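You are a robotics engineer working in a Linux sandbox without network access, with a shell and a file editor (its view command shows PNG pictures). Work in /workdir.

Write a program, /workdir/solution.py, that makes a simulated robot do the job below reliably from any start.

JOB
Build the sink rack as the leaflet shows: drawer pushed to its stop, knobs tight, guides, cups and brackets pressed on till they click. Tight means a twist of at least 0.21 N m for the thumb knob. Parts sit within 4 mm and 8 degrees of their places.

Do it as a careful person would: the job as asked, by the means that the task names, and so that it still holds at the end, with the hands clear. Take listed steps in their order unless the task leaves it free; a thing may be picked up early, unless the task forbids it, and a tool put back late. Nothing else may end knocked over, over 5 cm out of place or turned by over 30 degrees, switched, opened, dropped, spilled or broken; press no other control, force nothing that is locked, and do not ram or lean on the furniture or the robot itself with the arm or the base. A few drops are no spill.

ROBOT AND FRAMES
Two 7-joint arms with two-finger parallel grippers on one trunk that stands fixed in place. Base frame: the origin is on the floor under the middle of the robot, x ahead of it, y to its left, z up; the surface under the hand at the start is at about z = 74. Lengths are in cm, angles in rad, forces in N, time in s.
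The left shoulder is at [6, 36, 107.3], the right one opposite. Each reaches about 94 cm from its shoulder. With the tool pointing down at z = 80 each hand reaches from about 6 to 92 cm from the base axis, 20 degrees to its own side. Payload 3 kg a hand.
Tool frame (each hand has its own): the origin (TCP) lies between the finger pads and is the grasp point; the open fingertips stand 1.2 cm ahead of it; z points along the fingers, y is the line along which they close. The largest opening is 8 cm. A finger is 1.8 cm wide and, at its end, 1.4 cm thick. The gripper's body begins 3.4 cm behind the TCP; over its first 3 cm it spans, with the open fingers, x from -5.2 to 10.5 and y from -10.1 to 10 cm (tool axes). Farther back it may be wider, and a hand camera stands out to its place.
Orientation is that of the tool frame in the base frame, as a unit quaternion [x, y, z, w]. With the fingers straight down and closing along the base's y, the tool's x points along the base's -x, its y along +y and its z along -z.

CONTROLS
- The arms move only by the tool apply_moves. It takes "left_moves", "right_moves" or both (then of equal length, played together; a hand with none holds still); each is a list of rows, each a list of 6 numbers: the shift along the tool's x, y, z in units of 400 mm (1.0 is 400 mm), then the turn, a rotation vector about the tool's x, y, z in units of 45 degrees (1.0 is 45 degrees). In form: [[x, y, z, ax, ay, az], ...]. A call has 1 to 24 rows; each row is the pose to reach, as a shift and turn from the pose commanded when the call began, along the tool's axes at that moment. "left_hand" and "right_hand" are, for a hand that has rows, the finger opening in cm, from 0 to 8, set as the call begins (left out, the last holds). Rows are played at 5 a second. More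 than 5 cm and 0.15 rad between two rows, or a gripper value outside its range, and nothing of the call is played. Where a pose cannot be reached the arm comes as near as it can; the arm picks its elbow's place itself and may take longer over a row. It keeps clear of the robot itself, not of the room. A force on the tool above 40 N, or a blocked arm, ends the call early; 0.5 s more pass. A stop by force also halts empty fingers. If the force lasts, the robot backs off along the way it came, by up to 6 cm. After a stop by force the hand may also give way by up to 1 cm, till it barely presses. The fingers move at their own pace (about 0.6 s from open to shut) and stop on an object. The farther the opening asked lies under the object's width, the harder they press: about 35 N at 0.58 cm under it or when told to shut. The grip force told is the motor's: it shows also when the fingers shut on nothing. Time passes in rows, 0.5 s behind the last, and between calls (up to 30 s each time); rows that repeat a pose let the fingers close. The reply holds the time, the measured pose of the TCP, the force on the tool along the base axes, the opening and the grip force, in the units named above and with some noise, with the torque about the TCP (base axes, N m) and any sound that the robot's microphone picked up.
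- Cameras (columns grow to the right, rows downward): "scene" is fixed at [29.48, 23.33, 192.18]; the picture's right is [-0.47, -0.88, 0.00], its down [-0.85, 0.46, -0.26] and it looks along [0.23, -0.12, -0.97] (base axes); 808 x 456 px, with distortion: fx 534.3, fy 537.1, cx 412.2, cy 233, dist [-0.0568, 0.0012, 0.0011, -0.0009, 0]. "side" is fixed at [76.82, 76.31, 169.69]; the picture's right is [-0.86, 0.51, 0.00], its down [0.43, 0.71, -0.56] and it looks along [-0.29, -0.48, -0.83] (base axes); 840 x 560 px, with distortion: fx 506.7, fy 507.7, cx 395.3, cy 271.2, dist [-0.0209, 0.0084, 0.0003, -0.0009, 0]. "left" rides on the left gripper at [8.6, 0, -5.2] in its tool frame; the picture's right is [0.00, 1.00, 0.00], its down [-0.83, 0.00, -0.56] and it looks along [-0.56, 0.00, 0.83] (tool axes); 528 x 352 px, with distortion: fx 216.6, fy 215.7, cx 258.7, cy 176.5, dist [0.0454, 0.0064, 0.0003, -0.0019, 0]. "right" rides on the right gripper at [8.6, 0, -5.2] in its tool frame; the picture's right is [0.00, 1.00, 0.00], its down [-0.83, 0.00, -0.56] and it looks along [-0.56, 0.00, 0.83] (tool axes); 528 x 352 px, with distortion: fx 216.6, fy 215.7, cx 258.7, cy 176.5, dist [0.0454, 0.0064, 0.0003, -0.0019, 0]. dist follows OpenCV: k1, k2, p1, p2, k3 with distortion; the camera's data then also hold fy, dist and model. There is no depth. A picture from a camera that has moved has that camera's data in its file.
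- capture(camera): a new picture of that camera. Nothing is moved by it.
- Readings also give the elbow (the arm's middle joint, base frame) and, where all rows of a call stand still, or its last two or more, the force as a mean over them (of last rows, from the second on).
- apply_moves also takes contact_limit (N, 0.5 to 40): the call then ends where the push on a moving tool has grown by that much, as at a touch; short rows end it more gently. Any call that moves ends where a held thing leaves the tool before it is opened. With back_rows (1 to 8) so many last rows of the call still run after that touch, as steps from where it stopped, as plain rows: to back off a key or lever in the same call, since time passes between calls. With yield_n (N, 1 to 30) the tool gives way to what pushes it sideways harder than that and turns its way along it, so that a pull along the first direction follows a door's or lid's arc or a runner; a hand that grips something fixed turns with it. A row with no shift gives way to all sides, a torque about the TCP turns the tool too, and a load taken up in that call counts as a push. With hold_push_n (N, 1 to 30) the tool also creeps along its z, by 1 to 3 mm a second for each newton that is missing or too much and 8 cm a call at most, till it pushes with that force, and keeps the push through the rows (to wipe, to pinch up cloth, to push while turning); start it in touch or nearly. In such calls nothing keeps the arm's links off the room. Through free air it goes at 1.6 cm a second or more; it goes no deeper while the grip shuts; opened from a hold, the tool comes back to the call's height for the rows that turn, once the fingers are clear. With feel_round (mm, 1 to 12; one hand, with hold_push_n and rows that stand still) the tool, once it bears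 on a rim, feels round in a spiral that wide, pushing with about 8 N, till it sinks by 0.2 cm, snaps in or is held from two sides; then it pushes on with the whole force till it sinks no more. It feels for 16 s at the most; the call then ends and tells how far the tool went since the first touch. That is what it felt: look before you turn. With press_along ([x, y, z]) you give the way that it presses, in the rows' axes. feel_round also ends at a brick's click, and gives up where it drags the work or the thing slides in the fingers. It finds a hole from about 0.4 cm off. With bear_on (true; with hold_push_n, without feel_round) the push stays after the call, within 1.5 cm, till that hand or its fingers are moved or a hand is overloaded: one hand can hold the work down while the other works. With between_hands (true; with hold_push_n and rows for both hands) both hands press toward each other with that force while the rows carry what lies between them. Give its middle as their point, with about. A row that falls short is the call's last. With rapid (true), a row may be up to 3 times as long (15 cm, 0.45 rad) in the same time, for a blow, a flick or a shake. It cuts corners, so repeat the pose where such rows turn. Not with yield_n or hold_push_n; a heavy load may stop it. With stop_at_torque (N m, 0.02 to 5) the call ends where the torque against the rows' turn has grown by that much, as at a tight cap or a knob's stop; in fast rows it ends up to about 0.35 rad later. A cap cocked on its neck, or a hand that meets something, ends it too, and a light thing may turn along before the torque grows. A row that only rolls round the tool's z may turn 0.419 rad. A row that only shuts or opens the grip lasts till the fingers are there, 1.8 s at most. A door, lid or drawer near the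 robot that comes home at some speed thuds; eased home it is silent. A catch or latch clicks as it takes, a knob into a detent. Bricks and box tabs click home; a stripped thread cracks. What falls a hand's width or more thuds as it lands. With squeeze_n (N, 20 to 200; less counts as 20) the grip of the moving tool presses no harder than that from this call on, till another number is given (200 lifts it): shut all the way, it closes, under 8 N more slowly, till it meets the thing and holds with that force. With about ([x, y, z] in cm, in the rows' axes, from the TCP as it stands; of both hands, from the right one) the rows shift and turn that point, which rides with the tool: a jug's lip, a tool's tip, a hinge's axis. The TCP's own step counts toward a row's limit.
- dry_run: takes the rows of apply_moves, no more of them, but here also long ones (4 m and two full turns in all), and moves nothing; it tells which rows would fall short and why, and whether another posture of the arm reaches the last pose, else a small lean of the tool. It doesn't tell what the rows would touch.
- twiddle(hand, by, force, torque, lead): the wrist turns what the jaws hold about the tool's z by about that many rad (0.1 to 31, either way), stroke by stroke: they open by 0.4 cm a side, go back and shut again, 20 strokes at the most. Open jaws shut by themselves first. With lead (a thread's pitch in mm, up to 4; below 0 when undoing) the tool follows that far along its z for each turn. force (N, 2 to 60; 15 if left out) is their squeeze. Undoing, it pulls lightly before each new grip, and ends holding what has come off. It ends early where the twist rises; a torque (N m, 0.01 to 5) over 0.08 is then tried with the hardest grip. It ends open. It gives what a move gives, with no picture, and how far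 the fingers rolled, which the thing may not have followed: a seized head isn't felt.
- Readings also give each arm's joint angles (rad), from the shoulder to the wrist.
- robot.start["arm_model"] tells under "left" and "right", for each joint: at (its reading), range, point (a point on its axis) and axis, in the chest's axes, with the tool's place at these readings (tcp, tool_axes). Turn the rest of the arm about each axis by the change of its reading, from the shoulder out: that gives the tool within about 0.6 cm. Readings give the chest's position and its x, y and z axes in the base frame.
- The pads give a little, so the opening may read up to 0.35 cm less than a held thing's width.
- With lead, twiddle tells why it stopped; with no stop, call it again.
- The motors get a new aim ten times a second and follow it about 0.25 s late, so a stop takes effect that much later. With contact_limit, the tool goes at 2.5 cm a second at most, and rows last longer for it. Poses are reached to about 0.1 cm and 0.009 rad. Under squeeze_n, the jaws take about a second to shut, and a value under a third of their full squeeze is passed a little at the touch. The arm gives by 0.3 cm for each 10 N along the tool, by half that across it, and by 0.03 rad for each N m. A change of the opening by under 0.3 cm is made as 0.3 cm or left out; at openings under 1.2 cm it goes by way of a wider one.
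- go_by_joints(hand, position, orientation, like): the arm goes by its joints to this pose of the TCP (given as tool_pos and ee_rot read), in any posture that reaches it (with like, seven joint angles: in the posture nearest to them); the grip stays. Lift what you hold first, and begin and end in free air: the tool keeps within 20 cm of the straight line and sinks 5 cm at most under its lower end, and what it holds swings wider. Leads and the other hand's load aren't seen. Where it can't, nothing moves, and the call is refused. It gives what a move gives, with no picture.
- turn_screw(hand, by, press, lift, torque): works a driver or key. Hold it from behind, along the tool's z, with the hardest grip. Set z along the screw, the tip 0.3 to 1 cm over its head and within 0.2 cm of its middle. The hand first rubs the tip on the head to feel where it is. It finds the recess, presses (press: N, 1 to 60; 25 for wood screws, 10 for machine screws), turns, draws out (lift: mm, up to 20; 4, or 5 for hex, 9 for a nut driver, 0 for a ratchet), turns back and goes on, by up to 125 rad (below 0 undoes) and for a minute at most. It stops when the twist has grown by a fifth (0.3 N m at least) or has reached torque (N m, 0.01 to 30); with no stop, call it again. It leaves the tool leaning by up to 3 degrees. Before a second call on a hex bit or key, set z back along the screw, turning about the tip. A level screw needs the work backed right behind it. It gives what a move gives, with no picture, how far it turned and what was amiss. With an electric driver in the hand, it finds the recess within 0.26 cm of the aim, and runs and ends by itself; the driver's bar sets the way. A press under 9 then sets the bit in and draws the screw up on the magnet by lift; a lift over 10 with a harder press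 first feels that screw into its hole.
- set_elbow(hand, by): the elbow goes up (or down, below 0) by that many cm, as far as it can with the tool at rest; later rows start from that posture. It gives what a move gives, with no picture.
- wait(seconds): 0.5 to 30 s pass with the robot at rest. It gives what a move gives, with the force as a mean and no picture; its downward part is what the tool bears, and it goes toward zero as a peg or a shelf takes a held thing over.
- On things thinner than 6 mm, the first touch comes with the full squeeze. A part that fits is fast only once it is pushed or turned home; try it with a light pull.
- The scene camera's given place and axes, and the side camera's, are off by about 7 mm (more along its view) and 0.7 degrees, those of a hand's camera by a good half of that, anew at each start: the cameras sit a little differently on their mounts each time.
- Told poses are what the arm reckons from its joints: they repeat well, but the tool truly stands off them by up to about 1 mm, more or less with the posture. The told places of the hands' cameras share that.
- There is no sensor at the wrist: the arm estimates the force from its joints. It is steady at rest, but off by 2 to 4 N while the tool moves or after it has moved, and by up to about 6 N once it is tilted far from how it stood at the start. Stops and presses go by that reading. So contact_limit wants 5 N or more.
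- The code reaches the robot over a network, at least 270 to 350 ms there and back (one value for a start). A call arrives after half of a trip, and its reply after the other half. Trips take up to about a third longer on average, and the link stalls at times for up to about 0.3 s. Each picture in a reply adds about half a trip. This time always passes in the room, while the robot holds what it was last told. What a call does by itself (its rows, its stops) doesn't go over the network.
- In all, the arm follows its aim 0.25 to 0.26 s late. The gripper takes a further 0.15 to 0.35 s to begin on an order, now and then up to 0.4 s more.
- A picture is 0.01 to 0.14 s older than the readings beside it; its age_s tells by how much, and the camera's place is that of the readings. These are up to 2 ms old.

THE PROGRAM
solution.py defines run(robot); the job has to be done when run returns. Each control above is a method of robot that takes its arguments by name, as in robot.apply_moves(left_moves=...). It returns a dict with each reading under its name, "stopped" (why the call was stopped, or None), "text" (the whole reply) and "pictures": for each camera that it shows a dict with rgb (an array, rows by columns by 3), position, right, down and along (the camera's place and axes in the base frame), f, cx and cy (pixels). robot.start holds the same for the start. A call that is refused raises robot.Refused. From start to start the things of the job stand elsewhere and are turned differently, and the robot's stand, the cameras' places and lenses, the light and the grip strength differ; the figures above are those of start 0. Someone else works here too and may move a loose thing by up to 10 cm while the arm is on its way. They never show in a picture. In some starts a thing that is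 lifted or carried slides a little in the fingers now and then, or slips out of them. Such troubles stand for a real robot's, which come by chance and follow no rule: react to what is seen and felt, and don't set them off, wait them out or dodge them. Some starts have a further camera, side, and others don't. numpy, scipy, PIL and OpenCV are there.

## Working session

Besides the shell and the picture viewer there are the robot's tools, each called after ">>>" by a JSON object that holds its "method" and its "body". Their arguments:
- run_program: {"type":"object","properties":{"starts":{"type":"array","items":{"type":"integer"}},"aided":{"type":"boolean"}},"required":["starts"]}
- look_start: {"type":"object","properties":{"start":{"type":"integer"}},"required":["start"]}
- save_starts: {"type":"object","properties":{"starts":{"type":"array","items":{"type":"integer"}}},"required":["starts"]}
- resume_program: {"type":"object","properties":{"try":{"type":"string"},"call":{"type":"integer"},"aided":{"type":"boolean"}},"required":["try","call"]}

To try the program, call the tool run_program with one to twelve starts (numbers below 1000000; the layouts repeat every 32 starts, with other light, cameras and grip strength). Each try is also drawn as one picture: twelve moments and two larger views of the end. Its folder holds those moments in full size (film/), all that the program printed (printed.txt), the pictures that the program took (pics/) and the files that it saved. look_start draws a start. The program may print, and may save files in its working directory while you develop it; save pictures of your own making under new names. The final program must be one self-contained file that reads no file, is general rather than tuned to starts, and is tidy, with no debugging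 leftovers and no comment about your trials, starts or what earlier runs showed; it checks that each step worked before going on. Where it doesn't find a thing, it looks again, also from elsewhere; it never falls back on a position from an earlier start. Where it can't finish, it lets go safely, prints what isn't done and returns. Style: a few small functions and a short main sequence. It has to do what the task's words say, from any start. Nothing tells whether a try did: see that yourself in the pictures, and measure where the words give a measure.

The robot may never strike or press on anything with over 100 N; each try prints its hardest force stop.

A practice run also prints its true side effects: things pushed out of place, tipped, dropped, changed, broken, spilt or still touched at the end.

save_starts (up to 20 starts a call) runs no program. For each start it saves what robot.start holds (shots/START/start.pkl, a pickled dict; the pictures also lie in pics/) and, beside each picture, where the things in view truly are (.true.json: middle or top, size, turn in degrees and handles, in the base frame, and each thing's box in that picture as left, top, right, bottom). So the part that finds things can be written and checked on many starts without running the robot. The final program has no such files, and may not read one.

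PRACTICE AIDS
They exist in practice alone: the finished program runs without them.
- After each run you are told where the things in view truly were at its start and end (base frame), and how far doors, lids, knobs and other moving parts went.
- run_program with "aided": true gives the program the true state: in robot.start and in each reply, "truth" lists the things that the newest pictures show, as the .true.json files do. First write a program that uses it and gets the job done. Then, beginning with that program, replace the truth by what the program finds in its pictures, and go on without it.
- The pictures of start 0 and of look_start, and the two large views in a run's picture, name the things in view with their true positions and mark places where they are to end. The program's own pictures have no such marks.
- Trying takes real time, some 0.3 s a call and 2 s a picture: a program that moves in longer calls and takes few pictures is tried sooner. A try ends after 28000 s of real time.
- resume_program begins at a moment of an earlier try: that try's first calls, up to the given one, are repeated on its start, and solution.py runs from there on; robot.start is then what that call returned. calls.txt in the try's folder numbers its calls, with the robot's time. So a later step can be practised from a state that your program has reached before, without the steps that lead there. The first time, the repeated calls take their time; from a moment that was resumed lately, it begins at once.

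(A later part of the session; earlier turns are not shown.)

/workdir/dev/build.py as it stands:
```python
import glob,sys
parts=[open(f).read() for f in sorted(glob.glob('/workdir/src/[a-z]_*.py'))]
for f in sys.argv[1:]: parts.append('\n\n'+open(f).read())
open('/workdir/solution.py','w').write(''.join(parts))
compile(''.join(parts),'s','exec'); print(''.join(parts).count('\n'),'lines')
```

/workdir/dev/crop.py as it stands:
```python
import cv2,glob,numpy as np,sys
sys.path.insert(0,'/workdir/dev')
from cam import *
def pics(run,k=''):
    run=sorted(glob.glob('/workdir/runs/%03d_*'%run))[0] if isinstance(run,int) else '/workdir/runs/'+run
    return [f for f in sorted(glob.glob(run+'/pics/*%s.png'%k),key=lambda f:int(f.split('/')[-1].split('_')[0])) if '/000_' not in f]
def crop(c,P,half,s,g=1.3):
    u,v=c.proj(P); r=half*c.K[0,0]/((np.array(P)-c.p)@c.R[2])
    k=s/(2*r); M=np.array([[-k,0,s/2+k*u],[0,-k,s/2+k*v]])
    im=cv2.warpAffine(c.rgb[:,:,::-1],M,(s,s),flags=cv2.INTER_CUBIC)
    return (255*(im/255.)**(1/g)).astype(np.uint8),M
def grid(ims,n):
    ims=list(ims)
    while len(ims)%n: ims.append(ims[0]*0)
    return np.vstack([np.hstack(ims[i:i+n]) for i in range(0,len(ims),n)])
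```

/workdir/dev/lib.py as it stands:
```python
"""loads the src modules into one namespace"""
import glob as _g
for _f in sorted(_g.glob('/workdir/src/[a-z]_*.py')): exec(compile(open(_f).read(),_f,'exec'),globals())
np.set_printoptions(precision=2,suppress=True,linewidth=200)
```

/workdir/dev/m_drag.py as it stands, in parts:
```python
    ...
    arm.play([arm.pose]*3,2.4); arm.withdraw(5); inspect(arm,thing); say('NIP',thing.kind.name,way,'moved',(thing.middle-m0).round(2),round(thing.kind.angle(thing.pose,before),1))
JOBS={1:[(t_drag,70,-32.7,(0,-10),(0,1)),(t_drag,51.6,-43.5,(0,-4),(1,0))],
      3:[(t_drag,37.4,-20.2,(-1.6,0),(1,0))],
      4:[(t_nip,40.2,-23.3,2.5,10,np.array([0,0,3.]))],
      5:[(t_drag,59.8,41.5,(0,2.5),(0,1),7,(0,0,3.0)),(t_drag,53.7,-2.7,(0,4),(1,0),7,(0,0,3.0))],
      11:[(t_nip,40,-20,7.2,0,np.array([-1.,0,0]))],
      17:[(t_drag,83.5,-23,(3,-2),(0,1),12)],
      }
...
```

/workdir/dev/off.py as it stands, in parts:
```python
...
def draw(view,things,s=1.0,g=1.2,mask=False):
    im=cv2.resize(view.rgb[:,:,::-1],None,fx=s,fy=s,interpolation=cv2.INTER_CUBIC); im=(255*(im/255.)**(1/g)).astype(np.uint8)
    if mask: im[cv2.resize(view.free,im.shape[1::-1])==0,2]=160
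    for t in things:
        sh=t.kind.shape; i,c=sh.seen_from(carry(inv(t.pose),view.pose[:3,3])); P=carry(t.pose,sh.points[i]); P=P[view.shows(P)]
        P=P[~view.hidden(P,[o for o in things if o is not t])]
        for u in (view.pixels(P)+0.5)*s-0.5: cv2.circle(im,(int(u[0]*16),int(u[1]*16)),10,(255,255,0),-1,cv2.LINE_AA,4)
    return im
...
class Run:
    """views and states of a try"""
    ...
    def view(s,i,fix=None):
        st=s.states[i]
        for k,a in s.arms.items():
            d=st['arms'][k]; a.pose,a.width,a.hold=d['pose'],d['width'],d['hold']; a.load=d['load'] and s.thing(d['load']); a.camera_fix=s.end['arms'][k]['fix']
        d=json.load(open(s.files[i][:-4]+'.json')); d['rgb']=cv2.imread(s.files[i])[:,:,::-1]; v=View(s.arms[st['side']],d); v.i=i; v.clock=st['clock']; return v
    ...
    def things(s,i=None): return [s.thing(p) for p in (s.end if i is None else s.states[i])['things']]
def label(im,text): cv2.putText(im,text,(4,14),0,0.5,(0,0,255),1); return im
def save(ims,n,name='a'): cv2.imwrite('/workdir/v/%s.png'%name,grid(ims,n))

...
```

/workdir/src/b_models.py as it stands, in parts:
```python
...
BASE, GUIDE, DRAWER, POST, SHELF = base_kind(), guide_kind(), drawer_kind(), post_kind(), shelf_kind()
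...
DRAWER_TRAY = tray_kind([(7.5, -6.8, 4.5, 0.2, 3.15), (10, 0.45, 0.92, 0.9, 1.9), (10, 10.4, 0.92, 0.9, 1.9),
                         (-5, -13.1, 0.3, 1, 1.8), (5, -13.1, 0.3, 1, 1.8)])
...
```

>>> {"method": "run_program", "body": {"starts": [1,3,4,5,11,17]}}

```text
start 1: the program ran to its end; ended at 17 s after 8 calls; force stops 0; side effects: none; picture: runs/018_start1/film.png
truly, at the start (base frame, cm): rack base middle [55.1, 2.6, 75.9], turned -95.0 degrees; rack drawer middle [57.7, -24.0, 77.4], turned -90.0 degrees; rack post middle [45.3, 42.6, 81.4], turned -90.0 degrees; rack post middle [45.3, 36.2, 81.4], turned -90.0 degrees; rack post middle [45.3, 29.8, 81.4], turned -90.0 degrees; rack post middle [45.3, 23.4, 81.4], turned -90.0 degrees; rack shelf middle [57.3, 33.0, 76.0], turned -90.0 degrees; rag rod middle [44.6, -36.0, 75.4], turned -88.0 degrees; drawer guide middle [70.0, -32.7, 74.5], turned -35.0 degrees; drawer guide middle [70.9, -23.0, 74.5], turned 157.0 degrees; thumb knob middle [31.5, 30.9, 75.4], turned 179.0 degrees; thumb knob middle [41.6, 55.9, 75.4], turned 79.0 degrees; thumb knob middle [42.3, 41.9, 75.8], turned -30.0 degrees; thumb knob middle [36.4, 4.2, 75.4], turned -33.0 degrees; brush cup middle [38.8, -9.7, 76.4], turned 150.0 degrees; rail bracket middle [51.6, -43.4, 74.8], turned 147.0 degrees
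truly, at the end (base frame, cm): rack base middle [55.1, 2.6, 75.9], turned -95.0 degrees; rack drawer middle [57.7, -24.0, 77.4], turned -90.0 degrees; rack post middle [45.3, 42.6, 81.4], turned -90.0 degrees; rack post middle [45.3, 36.2, 81.4], turned -90.0 degrees; rack post middle [45.3, 29.8, 81.4], turned -90.0 degrees; rack post middle [45.3, 23.4, 81.4], turned -90.0 degrees; rack shelf middle [57.3, 33.0, 76.0], turned -90.0 degrees; rag rod middle [44.6, -36.0, 75.4], turned -88.0 degrees; drawer guide middle [70.0, -32.7, 74.5], turned -35.0 degrees; drawer guide middle [70.9, -23.0, 74.5], turned 157.0 degrees; thumb knob middle [31.5, 30.9, 75.4], turned 179.0 degrees; thumb knob middle [41.6, 55.9, 75.4], turned 79.0 degrees; thumb knob middle [42.3, 41.9, 75.8], turned -30.0 degrees; thumb knob middle [36.4, 4.2, 75.4], turned -33.0 degrees; brush cup middle [38.8, -9.7, 76.4], turned 150.0 degrees; rail bracket middle [51.6, -43.4, 74.8], turned 147.0 degrees
ERTIP],closing)
  File "solution.py", line 1963, in upright
    tools=np.array([frame(point,-Z,s*np.array(closing,float)) for s in (1,-1)])
                    ~~~~~^^^^^^^^^^^^^^^^^^^^^^^^^^^^^^^^^^^^
  File "solution.py", line 52, in frame
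    y = unit(closing - np.dot(closing, z) * z)
                       ~~~~~~^^^^^^^^^^^^
ValueError: shapes (2,) and (3,) not aligned: 2 (dim 0) != 3 (dim 0)

ERTIP],closing)
  File "solution.py", line 1963, in upright
    tools=np.array([frame(point,-Z,s*np.array(closing,float)) for s in (1,-1)])
                    ~~~~~^^^^^^^^^^^^^^^^^^^^^^^^^^^^^^^^^^^^
  File "solution.py", line 52, in frame
    y = unit(closing - np.dot(closing, z) * z)
                       ~~~~~~^^^^^^^^^^^^
ValueError: shapes (2,) and (3,) not aligned: 2 (dim 0) != 3 (dim 0)

start 3: the program ran to its end; ended at 11 s after 5 calls; force stops 0; side effects: none; picture: runs/018_start3/film.png
truly, at the start (base frame, cm): rack base middle [58.7, 8.4, 75.9], turned -87.0 degrees; rack drawer middle [62.7, -19.0, 77.4], turned -90.0 degrees; rack post middle [51.5, 47.8, 81.4], turned -87.0 degrees; rack post middle [51.8, 41.4, 81.4], turned -87.0 degrees; rack post middle [52.1, 35.0, 81.4], turned -87.0 degrees; rack post middle [52.5, 28.6, 81.4], turned -87.0 degrees; rack shelf middle [63.9, 38.9, 76.0], turned -87.0 degrees; rag rod middle [37.4, -20.1, 74.7], turned 88.0 degrees; drawer guide middle [54.8, -44.3, 74.5], turned 37.0 degrees; drawer guide middle [41.2, -43.4, 74.5], turned -36.0 degrees; thumb knob middle [35.8, 35.3, 75.4], turned 157.0 degrees; thumb knob middle [55.3, 56.3, 75.3], turned -38.0 degrees; thumb knob middle [43.3, 35.3, 75.8], turned 12.0 degrees; thumb knob middle [44.9, 8.9, 75.4], turned -93.0 degrees; brush cup middle [42.7, -3.9, 76.4], turned 0.0 degrees; rail bracket middle [67.5, -44.4, 74.8], turned -75.0 degrees
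truly, at the end (base frame, cm): rack base middle [58.7, 8.4, 75.9], turned -87.0 degrees; rack drawer middle [62.7, -19.0, 77.4], turned -90.0 degrees; rack post middle [51.5, 47.8, 81.4], turned -87.0 degrees; rack post middle [51.8, 41.4, 81.4], turned -87.0 degrees; rack post middle [52.1, 35.0, 81.4], turned -87.0 degrees; rack post middle [52.5, 28.6, 81.4], turned -87.0 degrees; rack shelf middle [63.9, 38.9, 76.0], turned -87.0 degrees; rag rod middle [37.4, -20.1, 74.7], turned 88.0 degrees; drawer guide middle [54.8, -44.3, 74.5], turned 37.0 degrees; drawer guide middle [41.2, -43.4, 74.5], turned -36.0 degrees; thumb knob middle [35.8, 35.3, 75.4], turned 157.0 degrees; thumb knob middle [55.3, 56.3, 75.3], turned -38.0 degrees; thumb knob middle [43.3, 35.3, 75.8], turned 12.0 degrees; thumb knob middle [44.9, 8.9, 75.4], turned -93.0 degrees; brush cup middle [42.7, -3.9, 76.4], turned 0.0 degrees; rail bracket middle [67.5, -44.4, 74.8], turned -75.0 degrees
ERTIP],closing)
  File "solution.py", line 1963, in upright
    tools=np.array([frame(point,-Z,s*np.array(closing,float)) for s in (1,-1)])
                    ~~~~~^^^^^^^^^^^^^^^^^^^^^^^^^^^^^^^^^^^^
  File "solution.py", line 52, in frame
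    y = unit(closing - np.dot(closing, z) * z)
                       ~~~~~~^^^^^^^^^^^^
ValueError: shapes (2,) and (3,) not aligned: 2 (dim 0) != 3 (dim 0)

start 4: the program ran to its end; ended at 42 s after 21 calls; force stops 0; side effects: none; picture: runs/018_start4/film.png
truly, at the start (base frame, cm): rack base middle [60.9, 12.5, 75.9], turned -97.0 degrees; rack drawer middle [62.7, -14.0, 77.4], turned -90.0 degrees; rack post middle [50.3, 52.6, 81.4], turned -90.0 degrees; rack post middle [50.3, 46.2, 81.4], turned -90.0 degrees; rack post middle [50.3, 39.8, 81.4], turned -90.0 degrees; rack post middle [50.3, 33.4, 81.4], turned -90.0 degrees; rack shelf middle [62.3, 43.0, 76.0], turned -90.0 degrees; rag rod middle [40.6, -23.3, 75.1], turned 91.0 degrees; drawer guide middle [75.7, -29.4, 74.5], turned -8.0 degrees; drawer guide middle [53.5, -36.9, 74.5], turned -113.0 degrees; thumb knob middle [50.3, 65.7, 75.4], turned 138.0 degrees; thumb knob middle [44.2, 44.3, 75.8], turned -144.0 degrees; thumb knob middle [36.2, 47.2, 75.4], turned -170.0 degrees; thumb knob middle [44.9, 16.4, 75.4], turned 162.0 degrees; brush cup middle [70.3, -41.2, 76.4], turned -145.0 degrees; rail bracket middle [74.5, -13.3, 74.8], turned 84.0 degrees
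truly, at the end (base frame, cm): rack base middle [60.9, 12.5, 75.9], turned -97.0 degrees; rack drawer middle [62.6, -14.0, 77.4], turned -90.0 degrees; rack post middle [50.3, 52.6, 81.4], turned -90.0 degrees; rack post middle [50.3, 46.2, 81.4], turned -90.0 degrees; rack post middle [50.3, 39.8, 81.4], turned -90.0 degrees; rack post middle [50.3, 33.4, 81.4], turned -90.0 degrees; rack shelf middle [62.3, 43.0, 76.0], turned -90.0 degrees; rag rod middle [40.4, -23.3, 75.2], turned 90.0 degrees; drawer guide middle [75.7, -29.4, 74.5], turned -8.0 degrees; drawer guide middle [53.5, -36.9, 74.5], turned -113.0 degrees; thumb knob middle [50.3, 65.7, 75.4], turned 138.0 degrees; thumb knob middle [44.2, 44.3, 75.8], turned -144.0 degrees; thumb knob middle [36.2, 47.2, 75.4], turned -170.0 degrees; thumb knob middle [44.9, 16.4, 75.4], turned 162.0 degrees; brush cup middle [70.3, -41.2, 76.4], turned -145.0 degrees; rail bracket middle [74.5, -13.3, 74.8], turned 84.0 degrees
NIP rod [0. 0. 3.] moved [-0.11 -0.07 -0.02] 1.3

start 5: the program ran to its end; ended at 16 s after 8 calls; force stops 0; side effects: none; picture: runs/018_start5/film.png
truly, at the start (base frame, cm): rack base middle [70.7, -4.1, 75.9], turned -83.0 degrees; rack drawer middle [77.7, -29.0, 77.4], turned -90.0 degrees; rack post middle [63.0, 35.7, 81.4], turned -90.0 degrees; rack post middle [62.9, 29.3, 81.4], turned -90.0 degrees; rack post middle [62.9, 22.9, 81.4], turned -90.0 degrees; rack post middle [62.9, 16.5, 81.4], turned -90.0 degrees; rack shelf middle [74.9, 26.1, 76.0], turned -90.0 degrees; rag rod middle [60.5, -39.4, 75.5], turned 65.0 degrees; drawer guide middle [81.2, -45.5, 75.8], turned -90.0 degrees; drawer guide middle [51.9, -37.5, 74.5],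 turned 179.0 degrees; thumb knob middle [71.3, 45.8, 75.4], turned 84.0 degrees; thumb knob middle [53.0, 28.4, 75.9], turned -25.0 degrees; thumb knob middle [59.8, 41.5, 75.4], turned 88.0 degrees; thumb knob middle [53.6, -2.7, 75.4], turned 152.0 degrees; brush cup middle [53.9, -12.8, 76.4], turned 29.0 degrees; rail bracket middle [52.6, -46.1, 74.8], turned -88.0 degrees
truly, at the end (base frame, cm): rack base middle [70.7, -4.1, 75.9], turned -83.0 degrees; rack drawer middle [77.7, -29.0, 77.4], turned -90.0 degrees; rack post middle [63.0, 35.7, 81.4], turned -90.0 degrees; rack post middle [62.9, 29.3, 81.4], turned -90.0 degrees; rack post middle [62.9, 22.9, 81.4], turned -90.0 degrees; rack post middle [62.9, 16.5, 81.4], turned -90.0 degrees; rack shelf middle [74.9, 26.1, 76.0], turned -90.0 degrees; rag rod middle [60.5, -39.4, 75.5], turned 65.0 degrees; drawer guide middle [81.2, -45.5, 75.8], turned -90.0 degrees; drawer guide middle [51.9, -37.5, 74.5], turned 179.0 degrees; thumb knob middle [71.3, 45.8, 75.4], turned 84.0 degrees; thumb knob middle [53.0, 28.4, 75.9], turned -25.0 degrees; thumb knob middle [59.8, 41.5, 75.4], turned 88.0 degrees; thumb knob middle [53.6, -2.7, 75.4], turned 152.0 degrees; brush cup middle [53.9, -12.8, 76.4], turned 29.0 degrees; rail bracket middle [52.6, -46.1, 74.8], turned -88.0 degrees
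ERTIP],closing)
  File "solution.py", line 1963, in upright
    tools=np.array([frame(point,-Z,s*np.array(closing,float)) for s in (1,-1)])
                    ~~~~~^^^^^^^^^^^^^^^^^^^^^^^^^^^^^^^^^^^^
  File "solution.py", line 52, in frame
    y = unit(closing - np.dot(closing, z) * z)
                       ~~~~~~^^^^^^^^^^^^
ValueError: shapes (2,) and (3,) not aligned: 2 (dim 0) != 3 (dim 0)

ERTIP],closing)
  File "solution.py", line 1963, in upright
    tools=np.array([frame(point,-Z,s*np.array(closing,float)) for s in (1,-1)])
                    ~~~~~^^^^^^^^^^^^^^^^^^^^^^^^^^^^^^^^^^^^
  File "solution.py", line 52, in frame
    y = unit(closing - np.dot(closing, z) * z)
                       ~~~~~~^^^^^^^^^^^^
ValueError: shapes (2,) and (3,) not aligned: 2 (dim 0) != 3 (dim 0)

start 11: the program ran to its end; ended at 48 s after 25 calls; force stops 0; side effects: sr rod on the floor; picture: runs/018_start11/film.png
truly, at the start (base frame, cm): rack base middle [65.7, 5.2, 75.9], turned -87.0 degrees; rack drawer middle [67.7, -19.0, 77.4], turned -90.0 degrees; rack post middle [55.3, 47.6, 81.4], turned -90.0 degrees; rack post middle [55.3, 41.2, 81.4], turned -90.0 degrees; rack post middle [55.3, 34.8, 81.4], turned -90.0 degrees; rack post middle [55.3, 28.4, 81.4], turned -90.0 degrees; rack shelf middle [67.3, 38.0, 76.0], turned -90.0 degrees; rag rod middle [41.2, -17.8, 74.7], turned 89.0 degrees; drawer guide middle [42.6, -33.3, 75.2], turned 180.0 degrees; drawer guide middle [81.1, -37.7, 74.5], turned -26.0 degrees; thumb knob middle [47.6, 56.4, 75.4], turned -81.0 degrees; thumb knob middle [53.1, 60.0, 75.4], turned 126.0 degrees; thumb knob middle [42.0, 50.5, 75.4], turned -174.0 degrees; thumb knob middle [54.3, 3.8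, 75.4], turned -9.0 degrees; brush cup middle [56.2, -12.5, 77.1], turned -89.0 degrees; rail bracket middle [51.5, -3.8, 74.8], turned 136.0 degrees
truly, at the end (base frame, cm): rack base middle [65.7, 5.2, 75.9], turned -87.0 degrees; rack drawer middle [67.7, -19.0, 77.4], turned -90.0 degrees; rack post middle [55.3, 47.6, 81.4], turned -90.0 degrees; rack post middle [55.3, 41.2, 81.4], turned -90.0 degrees; rack post middle [55.3, 34.8, 81.4], turned -90.0 degrees; rack post middle [55.3, 28.4, 81.4], turned -90.0 degrees; rack shelf middle [67.3, 38.0, 76.0], turned -90.0 degrees; rag rod middle [32.2, -17.7, 0.8], turned 90.0 degrees; drawer guide middle [42.6, -33.3, 75.2], turned 180.0 degrees; drawer guide middle [81.1, -37.7, 74.5], turned -26.0 degrees; thumb knob middle [47.6, 56.4, 75.4], turned -81.0 degrees; thumb knob middle [53.1, 60.0, 75.4], turned 126.0 degrees; thumb knob middle [42.0, 50.5, 75.4], turned -174.0 degrees; thumb knob middle [54.3, 3.8, 75.4], turned -9.0 degrees; brush cup middle [56.2, -12.5, 77.1], turned -89.0 degrees; rail bracket middle [51.5, -3.8, 74.8], turned 136.0 degrees
NIP rod [-1.  0.  0.] moved [0. 0. 0.] 0.0

start 17: the program ran to its end; ended at 8 s after 4 calls; force stops 0; side effects: none; picture: runs/018_start17/film.png
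truly, at the start (base frame, cm): rack base middle [68.3, 19.3, 75.9], turned -91.0 degrees; rack drawer middle [72.7, -9.0, 77.4], turned -90.0 degrees; rack post middle [60.3, 57.6, 81.4], turned -90.0 degrees; rack post middle [60.3, 51.2, 81.4], turned -90.0 degrees; rack post middle [60.3, 44.8, 81.4], turned -90.0 degrees; rack post middle [60.3, 38.4, 81.4], turned -90.0 degrees; rack shelf middle [72.3, 48.0, 76.0], turned -90.0 degrees; rag rod middle [55.5, -32.5, 74.7], turned 45.0 degrees; drawer guide middle [82.8, -23.2, 74.9], turned 4.0 degrees; drawer guide middle [75.1, -31.7, 74.5], turned 75.0 degrees; thumb knob middle [60.6, 65.6, 75.4], turned -122.0 degrees; thumb knob middle [50.9, 50.7, 75.8], turned -175.0 degrees; thumb knob middle [48.1, 64.0, 75.4], turned 130.0 degrees; thumb knob middle [54.1, 24.9, 75.4], turned -3.0 degrees; brush cup middle [53.9, -3.7, 76.8], turned -13.0 degrees; rail bracket middle [71.8, -21.7, 75.2], turned 111.0 degrees
truly, at the end (base frame, cm): rack base middle [68.3, 19.3, 75.9], turned -91.0 degrees; rack drawer middle [72.7, -9.0, 77.4], turned -90.0 degrees; rack post middle [60.3, 57.6, 81.4], turned -90.0 degrees; rack post middle [60.3, 51.2, 81.4], turned -90.0 degrees; rack post middle [60.3, 44.8, 81.4], turned -90.0 degrees; rack post middle [60.3, 38.4, 81.4], turned -90.0 degrees; rack shelf middle [72.3, 48.0, 76.0], turned -90.0 degrees; rag rod middle [55.5, -32.5, 74.7], turned 45.0 degrees; drawer guide middle [82.8, -23.2, 74.9], turned 4.0 degrees; drawer guide middle [75.1, -31.7, 74.5], turned 75.0 degrees; thumb knob middle [60.6, 65.6, 75.4], turned -122.0 degrees; thumb knob middle [50.9, 50.7, 75.8], turned -175.0 degrees; thumb knob middle [48.1, 64.0, 75.4], turned 130.0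 degrees; thumb knob middle [54.1, 24.9, 75.4], turned -3.0 degrees; brush cup middle [53.9, -3.7, 76.8], turned -13.0 degrees; rail bracket middle [71.8, -21.7, 75.2], turned 111.0 degrees
ERTIP],closing)
  File "solution.py", line 1963, in upright
    tools=np.array([frame(point,-Z,s*np.array(closing,float)) for s in (1,-1)])
                    ~~~~~^^^^^^^^^^^^^^^^^^^^^^^^^^^^^^^^^^^^
  File "solution.py", line 52, in frame
    y = unit(closing - np.dot(closing, z) * z)
                       ~~~~~~^^^^^^^^^^^^
ValueError: shapes (2,) and (3,) not aligned: 2 (dim 0) != 3 (dim 0)
```

```bash
cd /workdir; cat runs/018_start4/log.txt runs/018_start11/log.txt | cut -c1-200; cd dev; python - <<'EOF'
from off import *
ims=[]
for s in (4,11):
    r=Run(18,s)
    for i in range(2,6):
        v=r.view(i); ims.append(label(draw(v,[],0.8),'%d %d'%(s,v.clock)))
save(ims,4)
EOF
sed -i 's/s\*np.array(closing,float))/s*np.r_[closing,0][:3])/' m_drag.py
```

```text
   8 inspect rod [ 40.2 -23.3  75.1] 2 0.69 [0.1 1.2]
  17   touch [0.27 0.35] [2.  0.9 1.8] ose now lies on the row's line, as far along as the tool got
  17 down [ 0.13 -0.01  0.02] [2.  0.9 1.8]
  22 nip 0.86 27.8 [1.9 1.8 0.6] None
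  26 moved 0.86
  30 down 0.86
  42 inspect rod [ 40.1 -23.3  75.1] 2 0.84 [0.1 1.3]
  42 NIP rod [0. 0. 3.] moved [-0.11 -0.07 -0.02] 1.3
  11 inspect rod [ 41.3 -18.   74.6] 2 0.9 [0.3 0.1]
  22 down [ 0.04 -0.03 -0.15] [-0.1 -0.5  1.2]
  27 nip 1.38 20.5 [-1.  -0.1  0.4] None
  29 moved 1.38
  33 SOUND heard: thud
  40 inspect rod [ 41.2 -17.7  74.6] 2 0.11 [1.7 0.5]
  47 inspect rod [ 41.2 -17.7  74.6] 2 0.09 [2.4 0.4]
  47 NIP rod [-1.  0.  0.] moved [0. 0. 0.] 0.0
```

View /workdir/v/a.png

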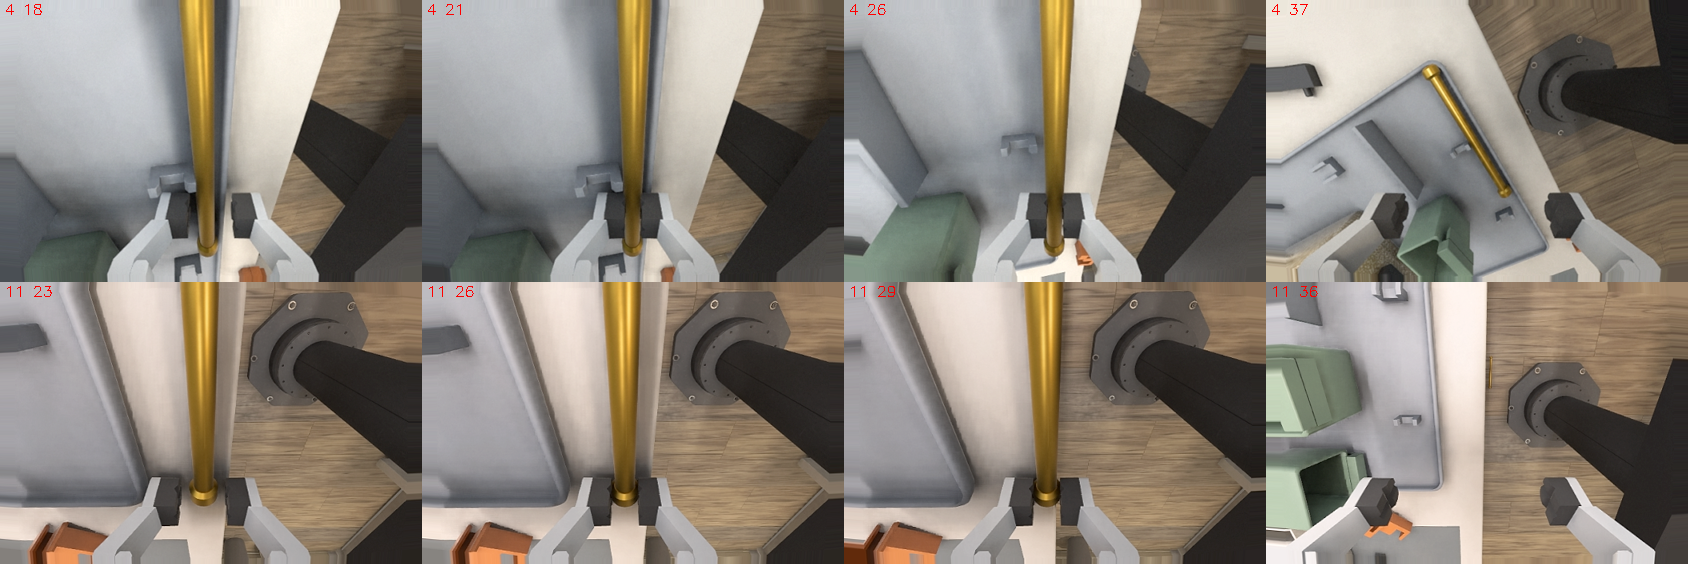

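```bash
cd /workdir; python - <<'EOF'
import re
s=open('dev/m_drag.py').read()
i=s.index('JOBS='); j=s.index('def run')
s=s[:i]+'''JOBS={1:[(t_drag,70,-32.7,(0,-10),(0,1)),(t_drag,51.6,-43.5,(0,-4),(1,0))],
      3:[(t_nip,37.4,-20.2,0,-15,np.array([0,0,3.]))],
      5:[(t_drag,59.8,41.5,(0,2.5),(0,1),7,(0,0,3.0))],
      17:[(t_drag,83.5,-23,(3,-2),(0,1),10)],
      }
'''+s[j:]
open('dev/m_drag.py','w').write(s)
EOF
python dev/build.py dev/hooks.py dev/m_drag.py; grep -h -B3 -A3 "STOP" runs/015_start*/log.txt | cut -c1-170 | head -50
```

```text
1994 lines
 297 inspect guide [ 81.2 -37.7  74.3] 2 0.96 [0.2 3.2]
 297 pick guide [ 81.1 -37.7  74.5] right [-0.9 -1.1  1. ] 0.7 6.0 0.0 [-0. -0. -1.]
 301   front 1.31 [0.1  0.16]
 307 STOP 110 stopped in row 1 (right hand): the force on the tool passed its limit at 40 N (the readings are from after the stop); the commanded pose is now the me
 307   clasp right 2 2.04 7.5 [-1.2  2.4  0.3]
 311   held right 1 2.62 [0.11 0.19] [-0.02 -0.02 -0.01  0.07 -0.26  0.77] [ 2.75 -0.12  2.37  0.5  10.37  0.93] SLID
 311   options right inf 6.0 90
--
 974   press 6 {} 
 974   height [ 0.1  -0.11  1.66]
 985   knob 0.39 [0.14 0.01 1.12] 111.95
1002 STOP 471 the jaws are shut, and hold nothing
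1002   twiddle fingers rolled: 0.0 | strokes: 0 | stopped: the jaws are shut, and hold nothing [-0.19  0.4   0.04]
1002   knob 0.24 [0.13 0.05 1.04] 92.62
1016   rack 0.29 [ 0.05 -0.18  0.03 -0.01  0.04  0.34]
--
1117   height [ 0.07 -0.07  1.58]
1119 SOUND heard: thud
1130   knob 0.13 [0.15 0.11 1.89] 112.04
1146 STOP 545 the jaws are shut, and hold nothing
1146   twiddle fingers rolled: 0.0 | strokes: 0 | stopped: the jaws are shut, and hold nothing [-0.03 -0.11  0.05]
1146   knob 0.17 [0.18 0.08 1.31] 93.43
1160   rack 0.31 [-0.34 -0.07  0.03  0.01 -0.07 -0.12]
--
1275   press 6 {} 
1275   height [0.05 0.01 1.13]
1294   knob 0.79 [-0.1   0.09  1.09] 112.1
1311 STOP 625 the jaws are shut, and hold nothing
1311   twiddle fingers rolled: 0.0 | strokes: 0 | stopped: the jaws are shut, and hold nothing [0.14 0.1  0.07]
1311   knob 1.02 [-0.09  0.1   1.1 ] 92.47
1325   rack 0.36 [ 0.04 -0.01 -0.02 -0.09  0.12  0.04]
--
1412   press 6 {} 
1412   height [0.05 0.01 1.15]
1424   knob 0.93 [-0.07  0.09  1.09] 111.8
1441 STOP 688 the jaws are shut, and hold nothing
1441   twiddle fingers rolled: 0.0 | strokes: 0 | stopped: the jaws are shut, and hold nothing [0.12 0.   0.13]
1441   knob 1.11 [-0.07  0.12  1.06] 92.53
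1460   rack 0.28 [-0.33  0.04 -0.02  0.02 -0.02  0.06]
--
 405   touch [0.74 0.16] [ 1.   1.7 -1.5] ose now lies on the row's line, as far along as the tool got
 405   height [-0.03  0.04  0.59]
 410 SOUND heard: snap
 410 STOP 169 stopped in row 4 (right hand): it sank and bears again, or is held from two sides; the commanded pose is now the measured one
 410   press 10 {'feel_round': 4} the right tool went since the first touch: [-0.3, -0.03, -0.09] | heard: snap | stopped in row 4 (right hand): it sank and bears again, 
 410   height [-0.31  0.02 -0.03]
 413   press 28 {} 
--
 895   press 6 {} 
 895   height [-0.03 -0.01  1.6 ]
```

>>> {"method": "run_program", "body": {"starts": [1,3,5,17]}}

```text
start 1: the program ran to its end; ended at 65 s after 33 calls; force stops 0; side effects: none; picture: runs/019_start1/film.png
truly, at the start (base frame, cm): rack base middle [55.1, 2.6, 75.9], turned -95.0 degrees; rack drawer middle [57.7, -24.0, 77.4], turned -90.0 degrees; rack post middle [45.3, 42.6, 81.4], turned -90.0 degrees; rack post middle [45.3, 36.2, 81.4], turned -90.0 degrees; rack post middle [45.3, 29.8, 81.4], turned -90.0 degrees; rack post middle [45.3, 23.4, 81.4], turned -90.0 degrees; rack shelf middle [57.3, 33.0, 76.0], turned -90.0 degrees; rag rod middle [44.6, -36.0, 75.4], turned -88.0 degrees; drawer guide middle [70.0, -32.7, 74.5], turned -35.0 degrees; drawer guide middle [70.9, -23.0, 74.5], turned 157.0 degrees; thumb knob middle [31.5, 30.9, 75.4], turned 179.0 degrees; thumb knob middle [41.6, 55.9, 75.4], turned 79.0 degrees; thumb knob middle [42.3, 41.9, 75.8], turned -30.0 degrees; thumb knob middle [36.4, 4.2, 75.4], turned -33.0 degrees; brush cup middle [38.8, -9.7, 76.4], turned 150.0 degrees; rail bracket middle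 [51.6, -43.4, 74.8], turned 147.0 degrees
truly, at the end (base frame, cm): rack base middle [55.1, 2.6, 75.9], turned -95.0 degrees; rack drawer middle [57.7, -24.0, 77.4], turned -90.0 degrees; rack post middle [45.3, 42.6, 81.4], turned -90.0 degrees; rack post middle [45.3, 36.2, 81.4], turned -90.0 degrees; rack post middle [45.3, 29.8, 81.4], turned -90.0 degrees; rack post middle [45.3, 23.4, 81.4], turned -90.0 degrees; rack shelf middle [57.3, 33.0, 76.0], turned -90.0 degrees; rag rod middle [44.6, -36.0, 75.4], turned -88.0 degrees; drawer guide middle [70.0, -42.0, 74.5], turned -34.0 degrees; drawer guide middle [70.9, -23.0, 74.5], turned 157.0 degrees; thumb knob middle [31.5, 30.9, 75.4], turned 179.0 degrees; thumb knob middle [41.6, 55.9, 75.4], turned 79.0 degrees; thumb knob middle [42.3, 41.9, 75.8], turned -30.0 degrees; thumb knob middle [36.4, 4.2, 75.4], turned -33.0 degrees; brush cup middle [38.8, -9.7, 76.4], turned 150.0 degrees; rail bracket middle [51.3, -47.2, 74.8], turned 148.0 degrees
DRAG guide [  0. -10.   0.] moved [-0.01 -9.31  0.15] 5.3
DRAG bracket [ 0. -4.  0.] moved [-0.26 -3.8  -0.01] 0.4

start 3: the program ran to its end; ended at 63 s after 25 calls; force stops 0; side effects: none; picture: runs/019_start3/film.png
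truly, at the start (base frame, cm): rack base middle [58.7, 8.4, 75.9], turned -87.0 degrees; rack drawer middle [62.7, -19.0, 77.4], turned -90.0 degrees; rack post middle [51.5, 47.8, 81.4], turned -87.0 degrees; rack post middle [51.8, 41.4, 81.4], turned -87.0 degrees; rack post middle [52.1, 35.0, 81.4], turned -87.0 degrees; rack post middle [52.5, 28.6, 81.4], turned -87.0 degrees; rack shelf middle [63.9, 38.9, 76.0], turned -87.0 degrees; rag rod middle [37.4, -20.1, 74.7], turned 88.0 degrees; drawer guide middle [54.8, -44.3, 74.5], turned 37.0 degrees; drawer guide middle [41.2, -43.4, 74.5], turned -36.0 degrees; thumb knob middle [35.8, 35.3, 75.4], turned 157.0 degrees; thumb knob middle [55.3, 56.3, 75.3], turned -38.0 degrees; thumb knob middle [43.3, 35.3, 75.8], turned 12.0 degrees; thumb knob middle [44.9, 8.9, 75.4], turned -93.0 degrees; brush cup middle [42.7, -3.9, 76.4], turned 0.0 degrees; rail bracket middle [67.5, -44.4, 74.8], turned -75.0 degrees
truly, at the end (base frame, cm): rack base middle [58.7, 8.4, 75.9], turned -87.0 degrees; rack drawer middle [61.1, -18.9, 77.4], turned -90.0 degrees; rack post middle [51.5, 47.8, 81.4], turned -87.0 degrees; rack post middle [51.8, 41.4, 81.4], turned -87.0 degrees; rack post middle [52.1, 35.0, 81.4], turned -87.0 degrees; rack post middle [52.5, 28.6, 81.4], turned -87.0 degrees; rack shelf middle [63.9, 38.9, 76.0], turned -87.0 degrees; rag rod middle [35.7, -20.2, 74.8], turned 90.0 degrees; drawer guide middle [54.8, -44.3, 74.5], turned 37.0 degrees; drawer guide middle [41.2, -43.4, 74.5], turned -36.0 degrees; thumb knob middle [35.8, 35.3, 75.4], turned 157.0 degrees; thumb knob middle [55.3, 56.3, 75.3], turned -38.0 degrees; thumb knob middle [43.3, 35.3, 75.8], turned 12.0 degrees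; thumb knob middle [44.9, 8.9, 75.4], turned -93.0 degrees; brush cup middle [42.7, -3.9, 76.4], turned 0.0 degrees; rail bracket middle [67.5, -44.4, 74.8], turned -75.0 degrees
NIP rod [0. 0. 3.] moved [-1.53 -0.23  0.19] 1.4

start 5: the program ran to its end; ended at 35 s after 17 calls; force stops 0; side effects: none; picture: runs/019_start5/film.png
truly, at the start (base frame, cm): rack base middle [70.7, -4.1, 75.9], turned -83.0 degrees; rack drawer middle [77.7, -29.0, 77.4], turned -90.0 degrees; rack post middle [63.0, 35.7, 81.4], turned -90.0 degrees; rack post middle [62.9, 29.3, 81.4], turned -90.0 degrees; rack post middle [62.9, 22.9, 81.4], turned -90.0 degrees; rack post middle [62.9, 16.5, 81.4], turned -90.0 degrees; rack shelf middle [74.9, 26.1, 76.0], turned -90.0 degrees; rag rod middle [60.5, -39.4, 75.5], turned 65.0 degrees; drawer guide middle [81.2, -45.5, 75.8], turned -90.0 degrees; drawer guide middle [51.9, -37.5, 74.5], turned 179.0 degrees; thumb knob middle [71.3, 45.8, 75.4], turned 84.0 degrees; thumb knob middle [53.0, 28.4, 75.9], turned -25.0 degrees; thumb knob middle [59.8, 41.5, 75.4], turned 88.0 degrees; thumb knob middle [53.6, -2.7, 75.4], turned 152.0 degrees; brush cup middle [53.9, -12.8, 76.4], turned 29.0 degrees; rail bracket middle [52.6, -46.1, 74.8], turned -88.0 degrees
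truly, at the end (base frame, cm): rack base middle [70.7, -4.1, 75.9], turned -83.0 degrees; rack drawer middle [77.7, -29.0, 77.4], turned -90.0 degrees; rack post middle [63.0, 35.7, 81.4], turned -90.0 degrees; rack post middle [62.9, 29.3, 81.4], turned -90.0 degrees; rack post middle [62.9, 22.9, 81.4], turned -90.0 degrees; rack post middle [62.9, 16.5, 81.4], turned -90.0 degrees; rack shelf middle [74.9, 26.1, 76.0], turned -90.0 degrees; rag rod middle [60.5, -39.4, 75.5], turned 65.0 degrees; drawer guide middle [81.2, -45.5, 75.8], turned -90.0 degrees; drawer guide middle [51.9, -37.5, 74.5], turned 179.0 degrees; thumb knob middle [71.3, 45.8, 75.4], turned 84.0 degrees; thumb knob middle [53.0, 28.4, 75.9], turned -25.0 degrees; thumb knob middle [59.9, 42.8, 75.4], turned 88.0 degrees; thumb knob middle [53.6, -2.7, 75.4], turned 152.0 degrees; brush cup middle [53.9, -12.8, 76.4], turned 29.0 degrees; rail bracket middle [52.6, -46.1, 74.8], turned -88.0 degrees
DRAG knob [0.  2.5 0. ] moved [-0.02  1.34  0.14] 1.3

start 17: the program ran to its end; ended at 58 s after 27 calls; force stops 1, the hardest at 40 N; side effects: none; picture: runs/019_start17/film.png
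truly, at the start (base frame, cm): rack base middle [68.3, 19.3, 75.9], turned -91.0 degrees; rack drawer middle [72.7, -9.0, 77.4], turned -90.0 degrees; rack post middle [60.3, 57.6, 81.4], turned -90.0 degrees; rack post middle [60.3, 51.2, 81.4], turned -90.0 degrees; rack post middle [60.3, 44.8, 81.4], turned -90.0 degrees; rack post middle [60.3, 38.4, 81.4], turned -90.0 degrees; rack shelf middle [72.3, 48.0, 76.0], turned -90.0 degrees; rag rod middle [55.5, -32.5, 74.7], turned 45.0 degrees; drawer guide middle [82.8, -23.2, 74.9], turned 4.0 degrees; drawer guide middle [75.1, -31.7, 74.5], turned 75.0 degrees; thumb knob middle [60.6, 65.6, 75.4], turned -122.0 degrees; thumb knob middle [50.9, 50.7, 75.8], turned -175.0 degrees; thumb knob middle [48.1, 64.0, 75.4], turned 130.0 degrees; thumb knob middle [54.1, 24.9, 75.4], turned -3.0 degrees; brush cup middle [53.9, -3.7, 76.8], turned -13.0 degrees; rail bracket middle [71.8, -21.7, 75.2], turned 111.0 degrees
truly, at the end (base frame, cm): rack base middle [68.3, 19.3, 75.9], turned -91.0 degrees; rack drawer middle [72.7, -9.0, 77.4], turned -90.0 degrees; rack post middle [60.3, 57.6, 81.4], turned -90.0 degrees; rack post middle [60.3, 51.2, 81.4], turned -90.0 degrees; rack post middle [60.3, 44.8, 81.4], turned -90.0 degrees; rack post middle [60.3, 38.4, 81.4], turned -90.0 degrees; rack shelf middle [72.3, 48.0, 76.0], turned -90.0 degrees; rag rod middle [55.5, -32.5, 74.7], turned 45.0 degrees; drawer guide middle [85.8, -19.7, 74.5], turned 1.0 degrees; drawer guide middle [75.1, -31.7, 74.5], turned 75.0 degrees; thumb knob middle [60.6, 65.6, 75.4], turned -122.0 degrees; thumb knob middle [50.9, 50.7, 75.8], turned -175.0 degrees; thumb knob middle [48.1, 64.0, 75.4], turned 130.0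 degrees; thumb knob middle [54.1, 24.9, 75.4], turned -3.0 degrees; brush cup middle [53.9, -3.7, 76.8], turned -13.0 degrees; rail bracket middle [71.8, -21.7, 75.2], turned 111.0 degrees
DRAG guide [ 3. -2.  0.] moved [ 2.92  3.49 -0.32] 25.8
```

```bash
cd /workdir; for s in 1 3 5 17; do echo == $s; cut -c1-170 runs/019_start$s/log.txt; done; cd dev; python - <<'EOF'
from off import *
ims=[]
for s,idx in ((3,range(2,6)),(17,range(0,8))):
    r=Run(19,s)
    for i in idx:
        if i<len(r.states): v=r.view(i); ims.append(label(draw(v,[t for t in r.things(min(i+1,len(r.states)-1)) if t.kind in (GUIDE,DRAWER_TRAY)],0.8),'%d %d'%(s,v.clock)))
save(ims,4)
EOF
```

```text
== 1
   7 inspect guide [ 70.  -32.7  74.3] 2 0.8 [0.1 0.3]
  19   touch [0.72 0.47] [-0.9  0.   1.9] ose now lies on the row's line, as far along as the tool got
  19 pin [0.04 0.01 0.22] [-0.9  0.   1.9]
  28 drag [  0.07 -10.12   0.2 ] [0.5 2.9 5.8] 
  36 inspect guide [ 70.  -42.8  74.3] 2 0.81 [0.7 5.3]
  36 DRAG guide [  0. -10.   0.] moved [-0.01 -9.31  0.15] 5.3
  43 inspect bracket [ 51.6 -43.5  74.7] 2 1.12 [0.1 0.7]
  51   touch [1.03 0.2 ] [-1.1 -1.4  1.1] ose now lies on the row's line, as far along as the tool got
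  51 pin [ 0.03 -0.01  0.53] [-1.1 -1.4  1.1]
  56 drag [ 0.09 -3.98  0.49] [-0.1  3.8  7. ] 
  65 inspect bracket [ 51.6 -47.5  74.7] 2 1.09 [0.3 0.4]
  65 DRAG bracket [ 0. -4.  0.] moved [-0.26 -3.8  -0.01] 0.4
== 3
  10 inspect rod [ 37.4 -20.2  74.7] 2 0.82 [0.3 1.3]
  32 down [-0.01 -0.06 -0.13] [ 0.2 -0.2  1.3]
  41 nip 3.67 18.3 [-16.8  -1.9  -5.7] None
  45 moved 0.0
  50 down 0.0
  62 inspect rod [ 37.2 -20.1  74.5] 2 1.04 [  1.6 178.9]
  62 NIP rod [0. 0. 3.] moved [-1.53 -0.23  0.19] 1.4
== 5
   7 inspect knob [59.8 41.5 75.2] 2 0.89 [0.  1.2]
  19   touch [0.6  0.16] [ 0.6 -1.5  1.1] ose now lies on the row's line, as far along as the tool got
  19 pin [ 0.   -0.04  0.09] [ 0.6 -1.5  1.1]
  22 drag [0.12 2.45 0.16] [-1.4 -0.5  6.1] 
  34 inspect knob [59.8 42.7 75.2] 2 0.85 [0.1 1.5]
  34 DRAG knob [0.  2.5 0. ] moved [-0.02  1.34  0.14] 1.3
== 17
   8 inspect guide [ 83.5 -23.   74.5] 2 0.67 [  1.9 180. ]
  20 pin [-0.01 -0.01 -0.49] [-1.1  0.   0.3]
  22 STOP 9 stopped in row 6 (right hand): the force on the tool passed its limit at 40 N (the readings are from after the stop); the commanded pose is now the me
  22 drag [ 0.22 -0.15 -1.35] [ 0.5 -0.8 -0.3] stops so far: 1, the hardest at 40 N | stopped in row 6 (right hand): the force on the tool passed i
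  32 inspect guide [ 85.8 -25.2  74.7] 2 0.8 [ 5.5 20.8]
  39 inspect guide [ 85.7 -19.7  74.4] 2 0.82 [  1.9 179.8]
  57 inspect guide [ 86.5 -19.6  74.3] 3 0.77 [  1.9 174.8]
  57 DRAG guide [ 3. -2.  0.] moved [ 2.92  3.49 -0.32] 25.8
```

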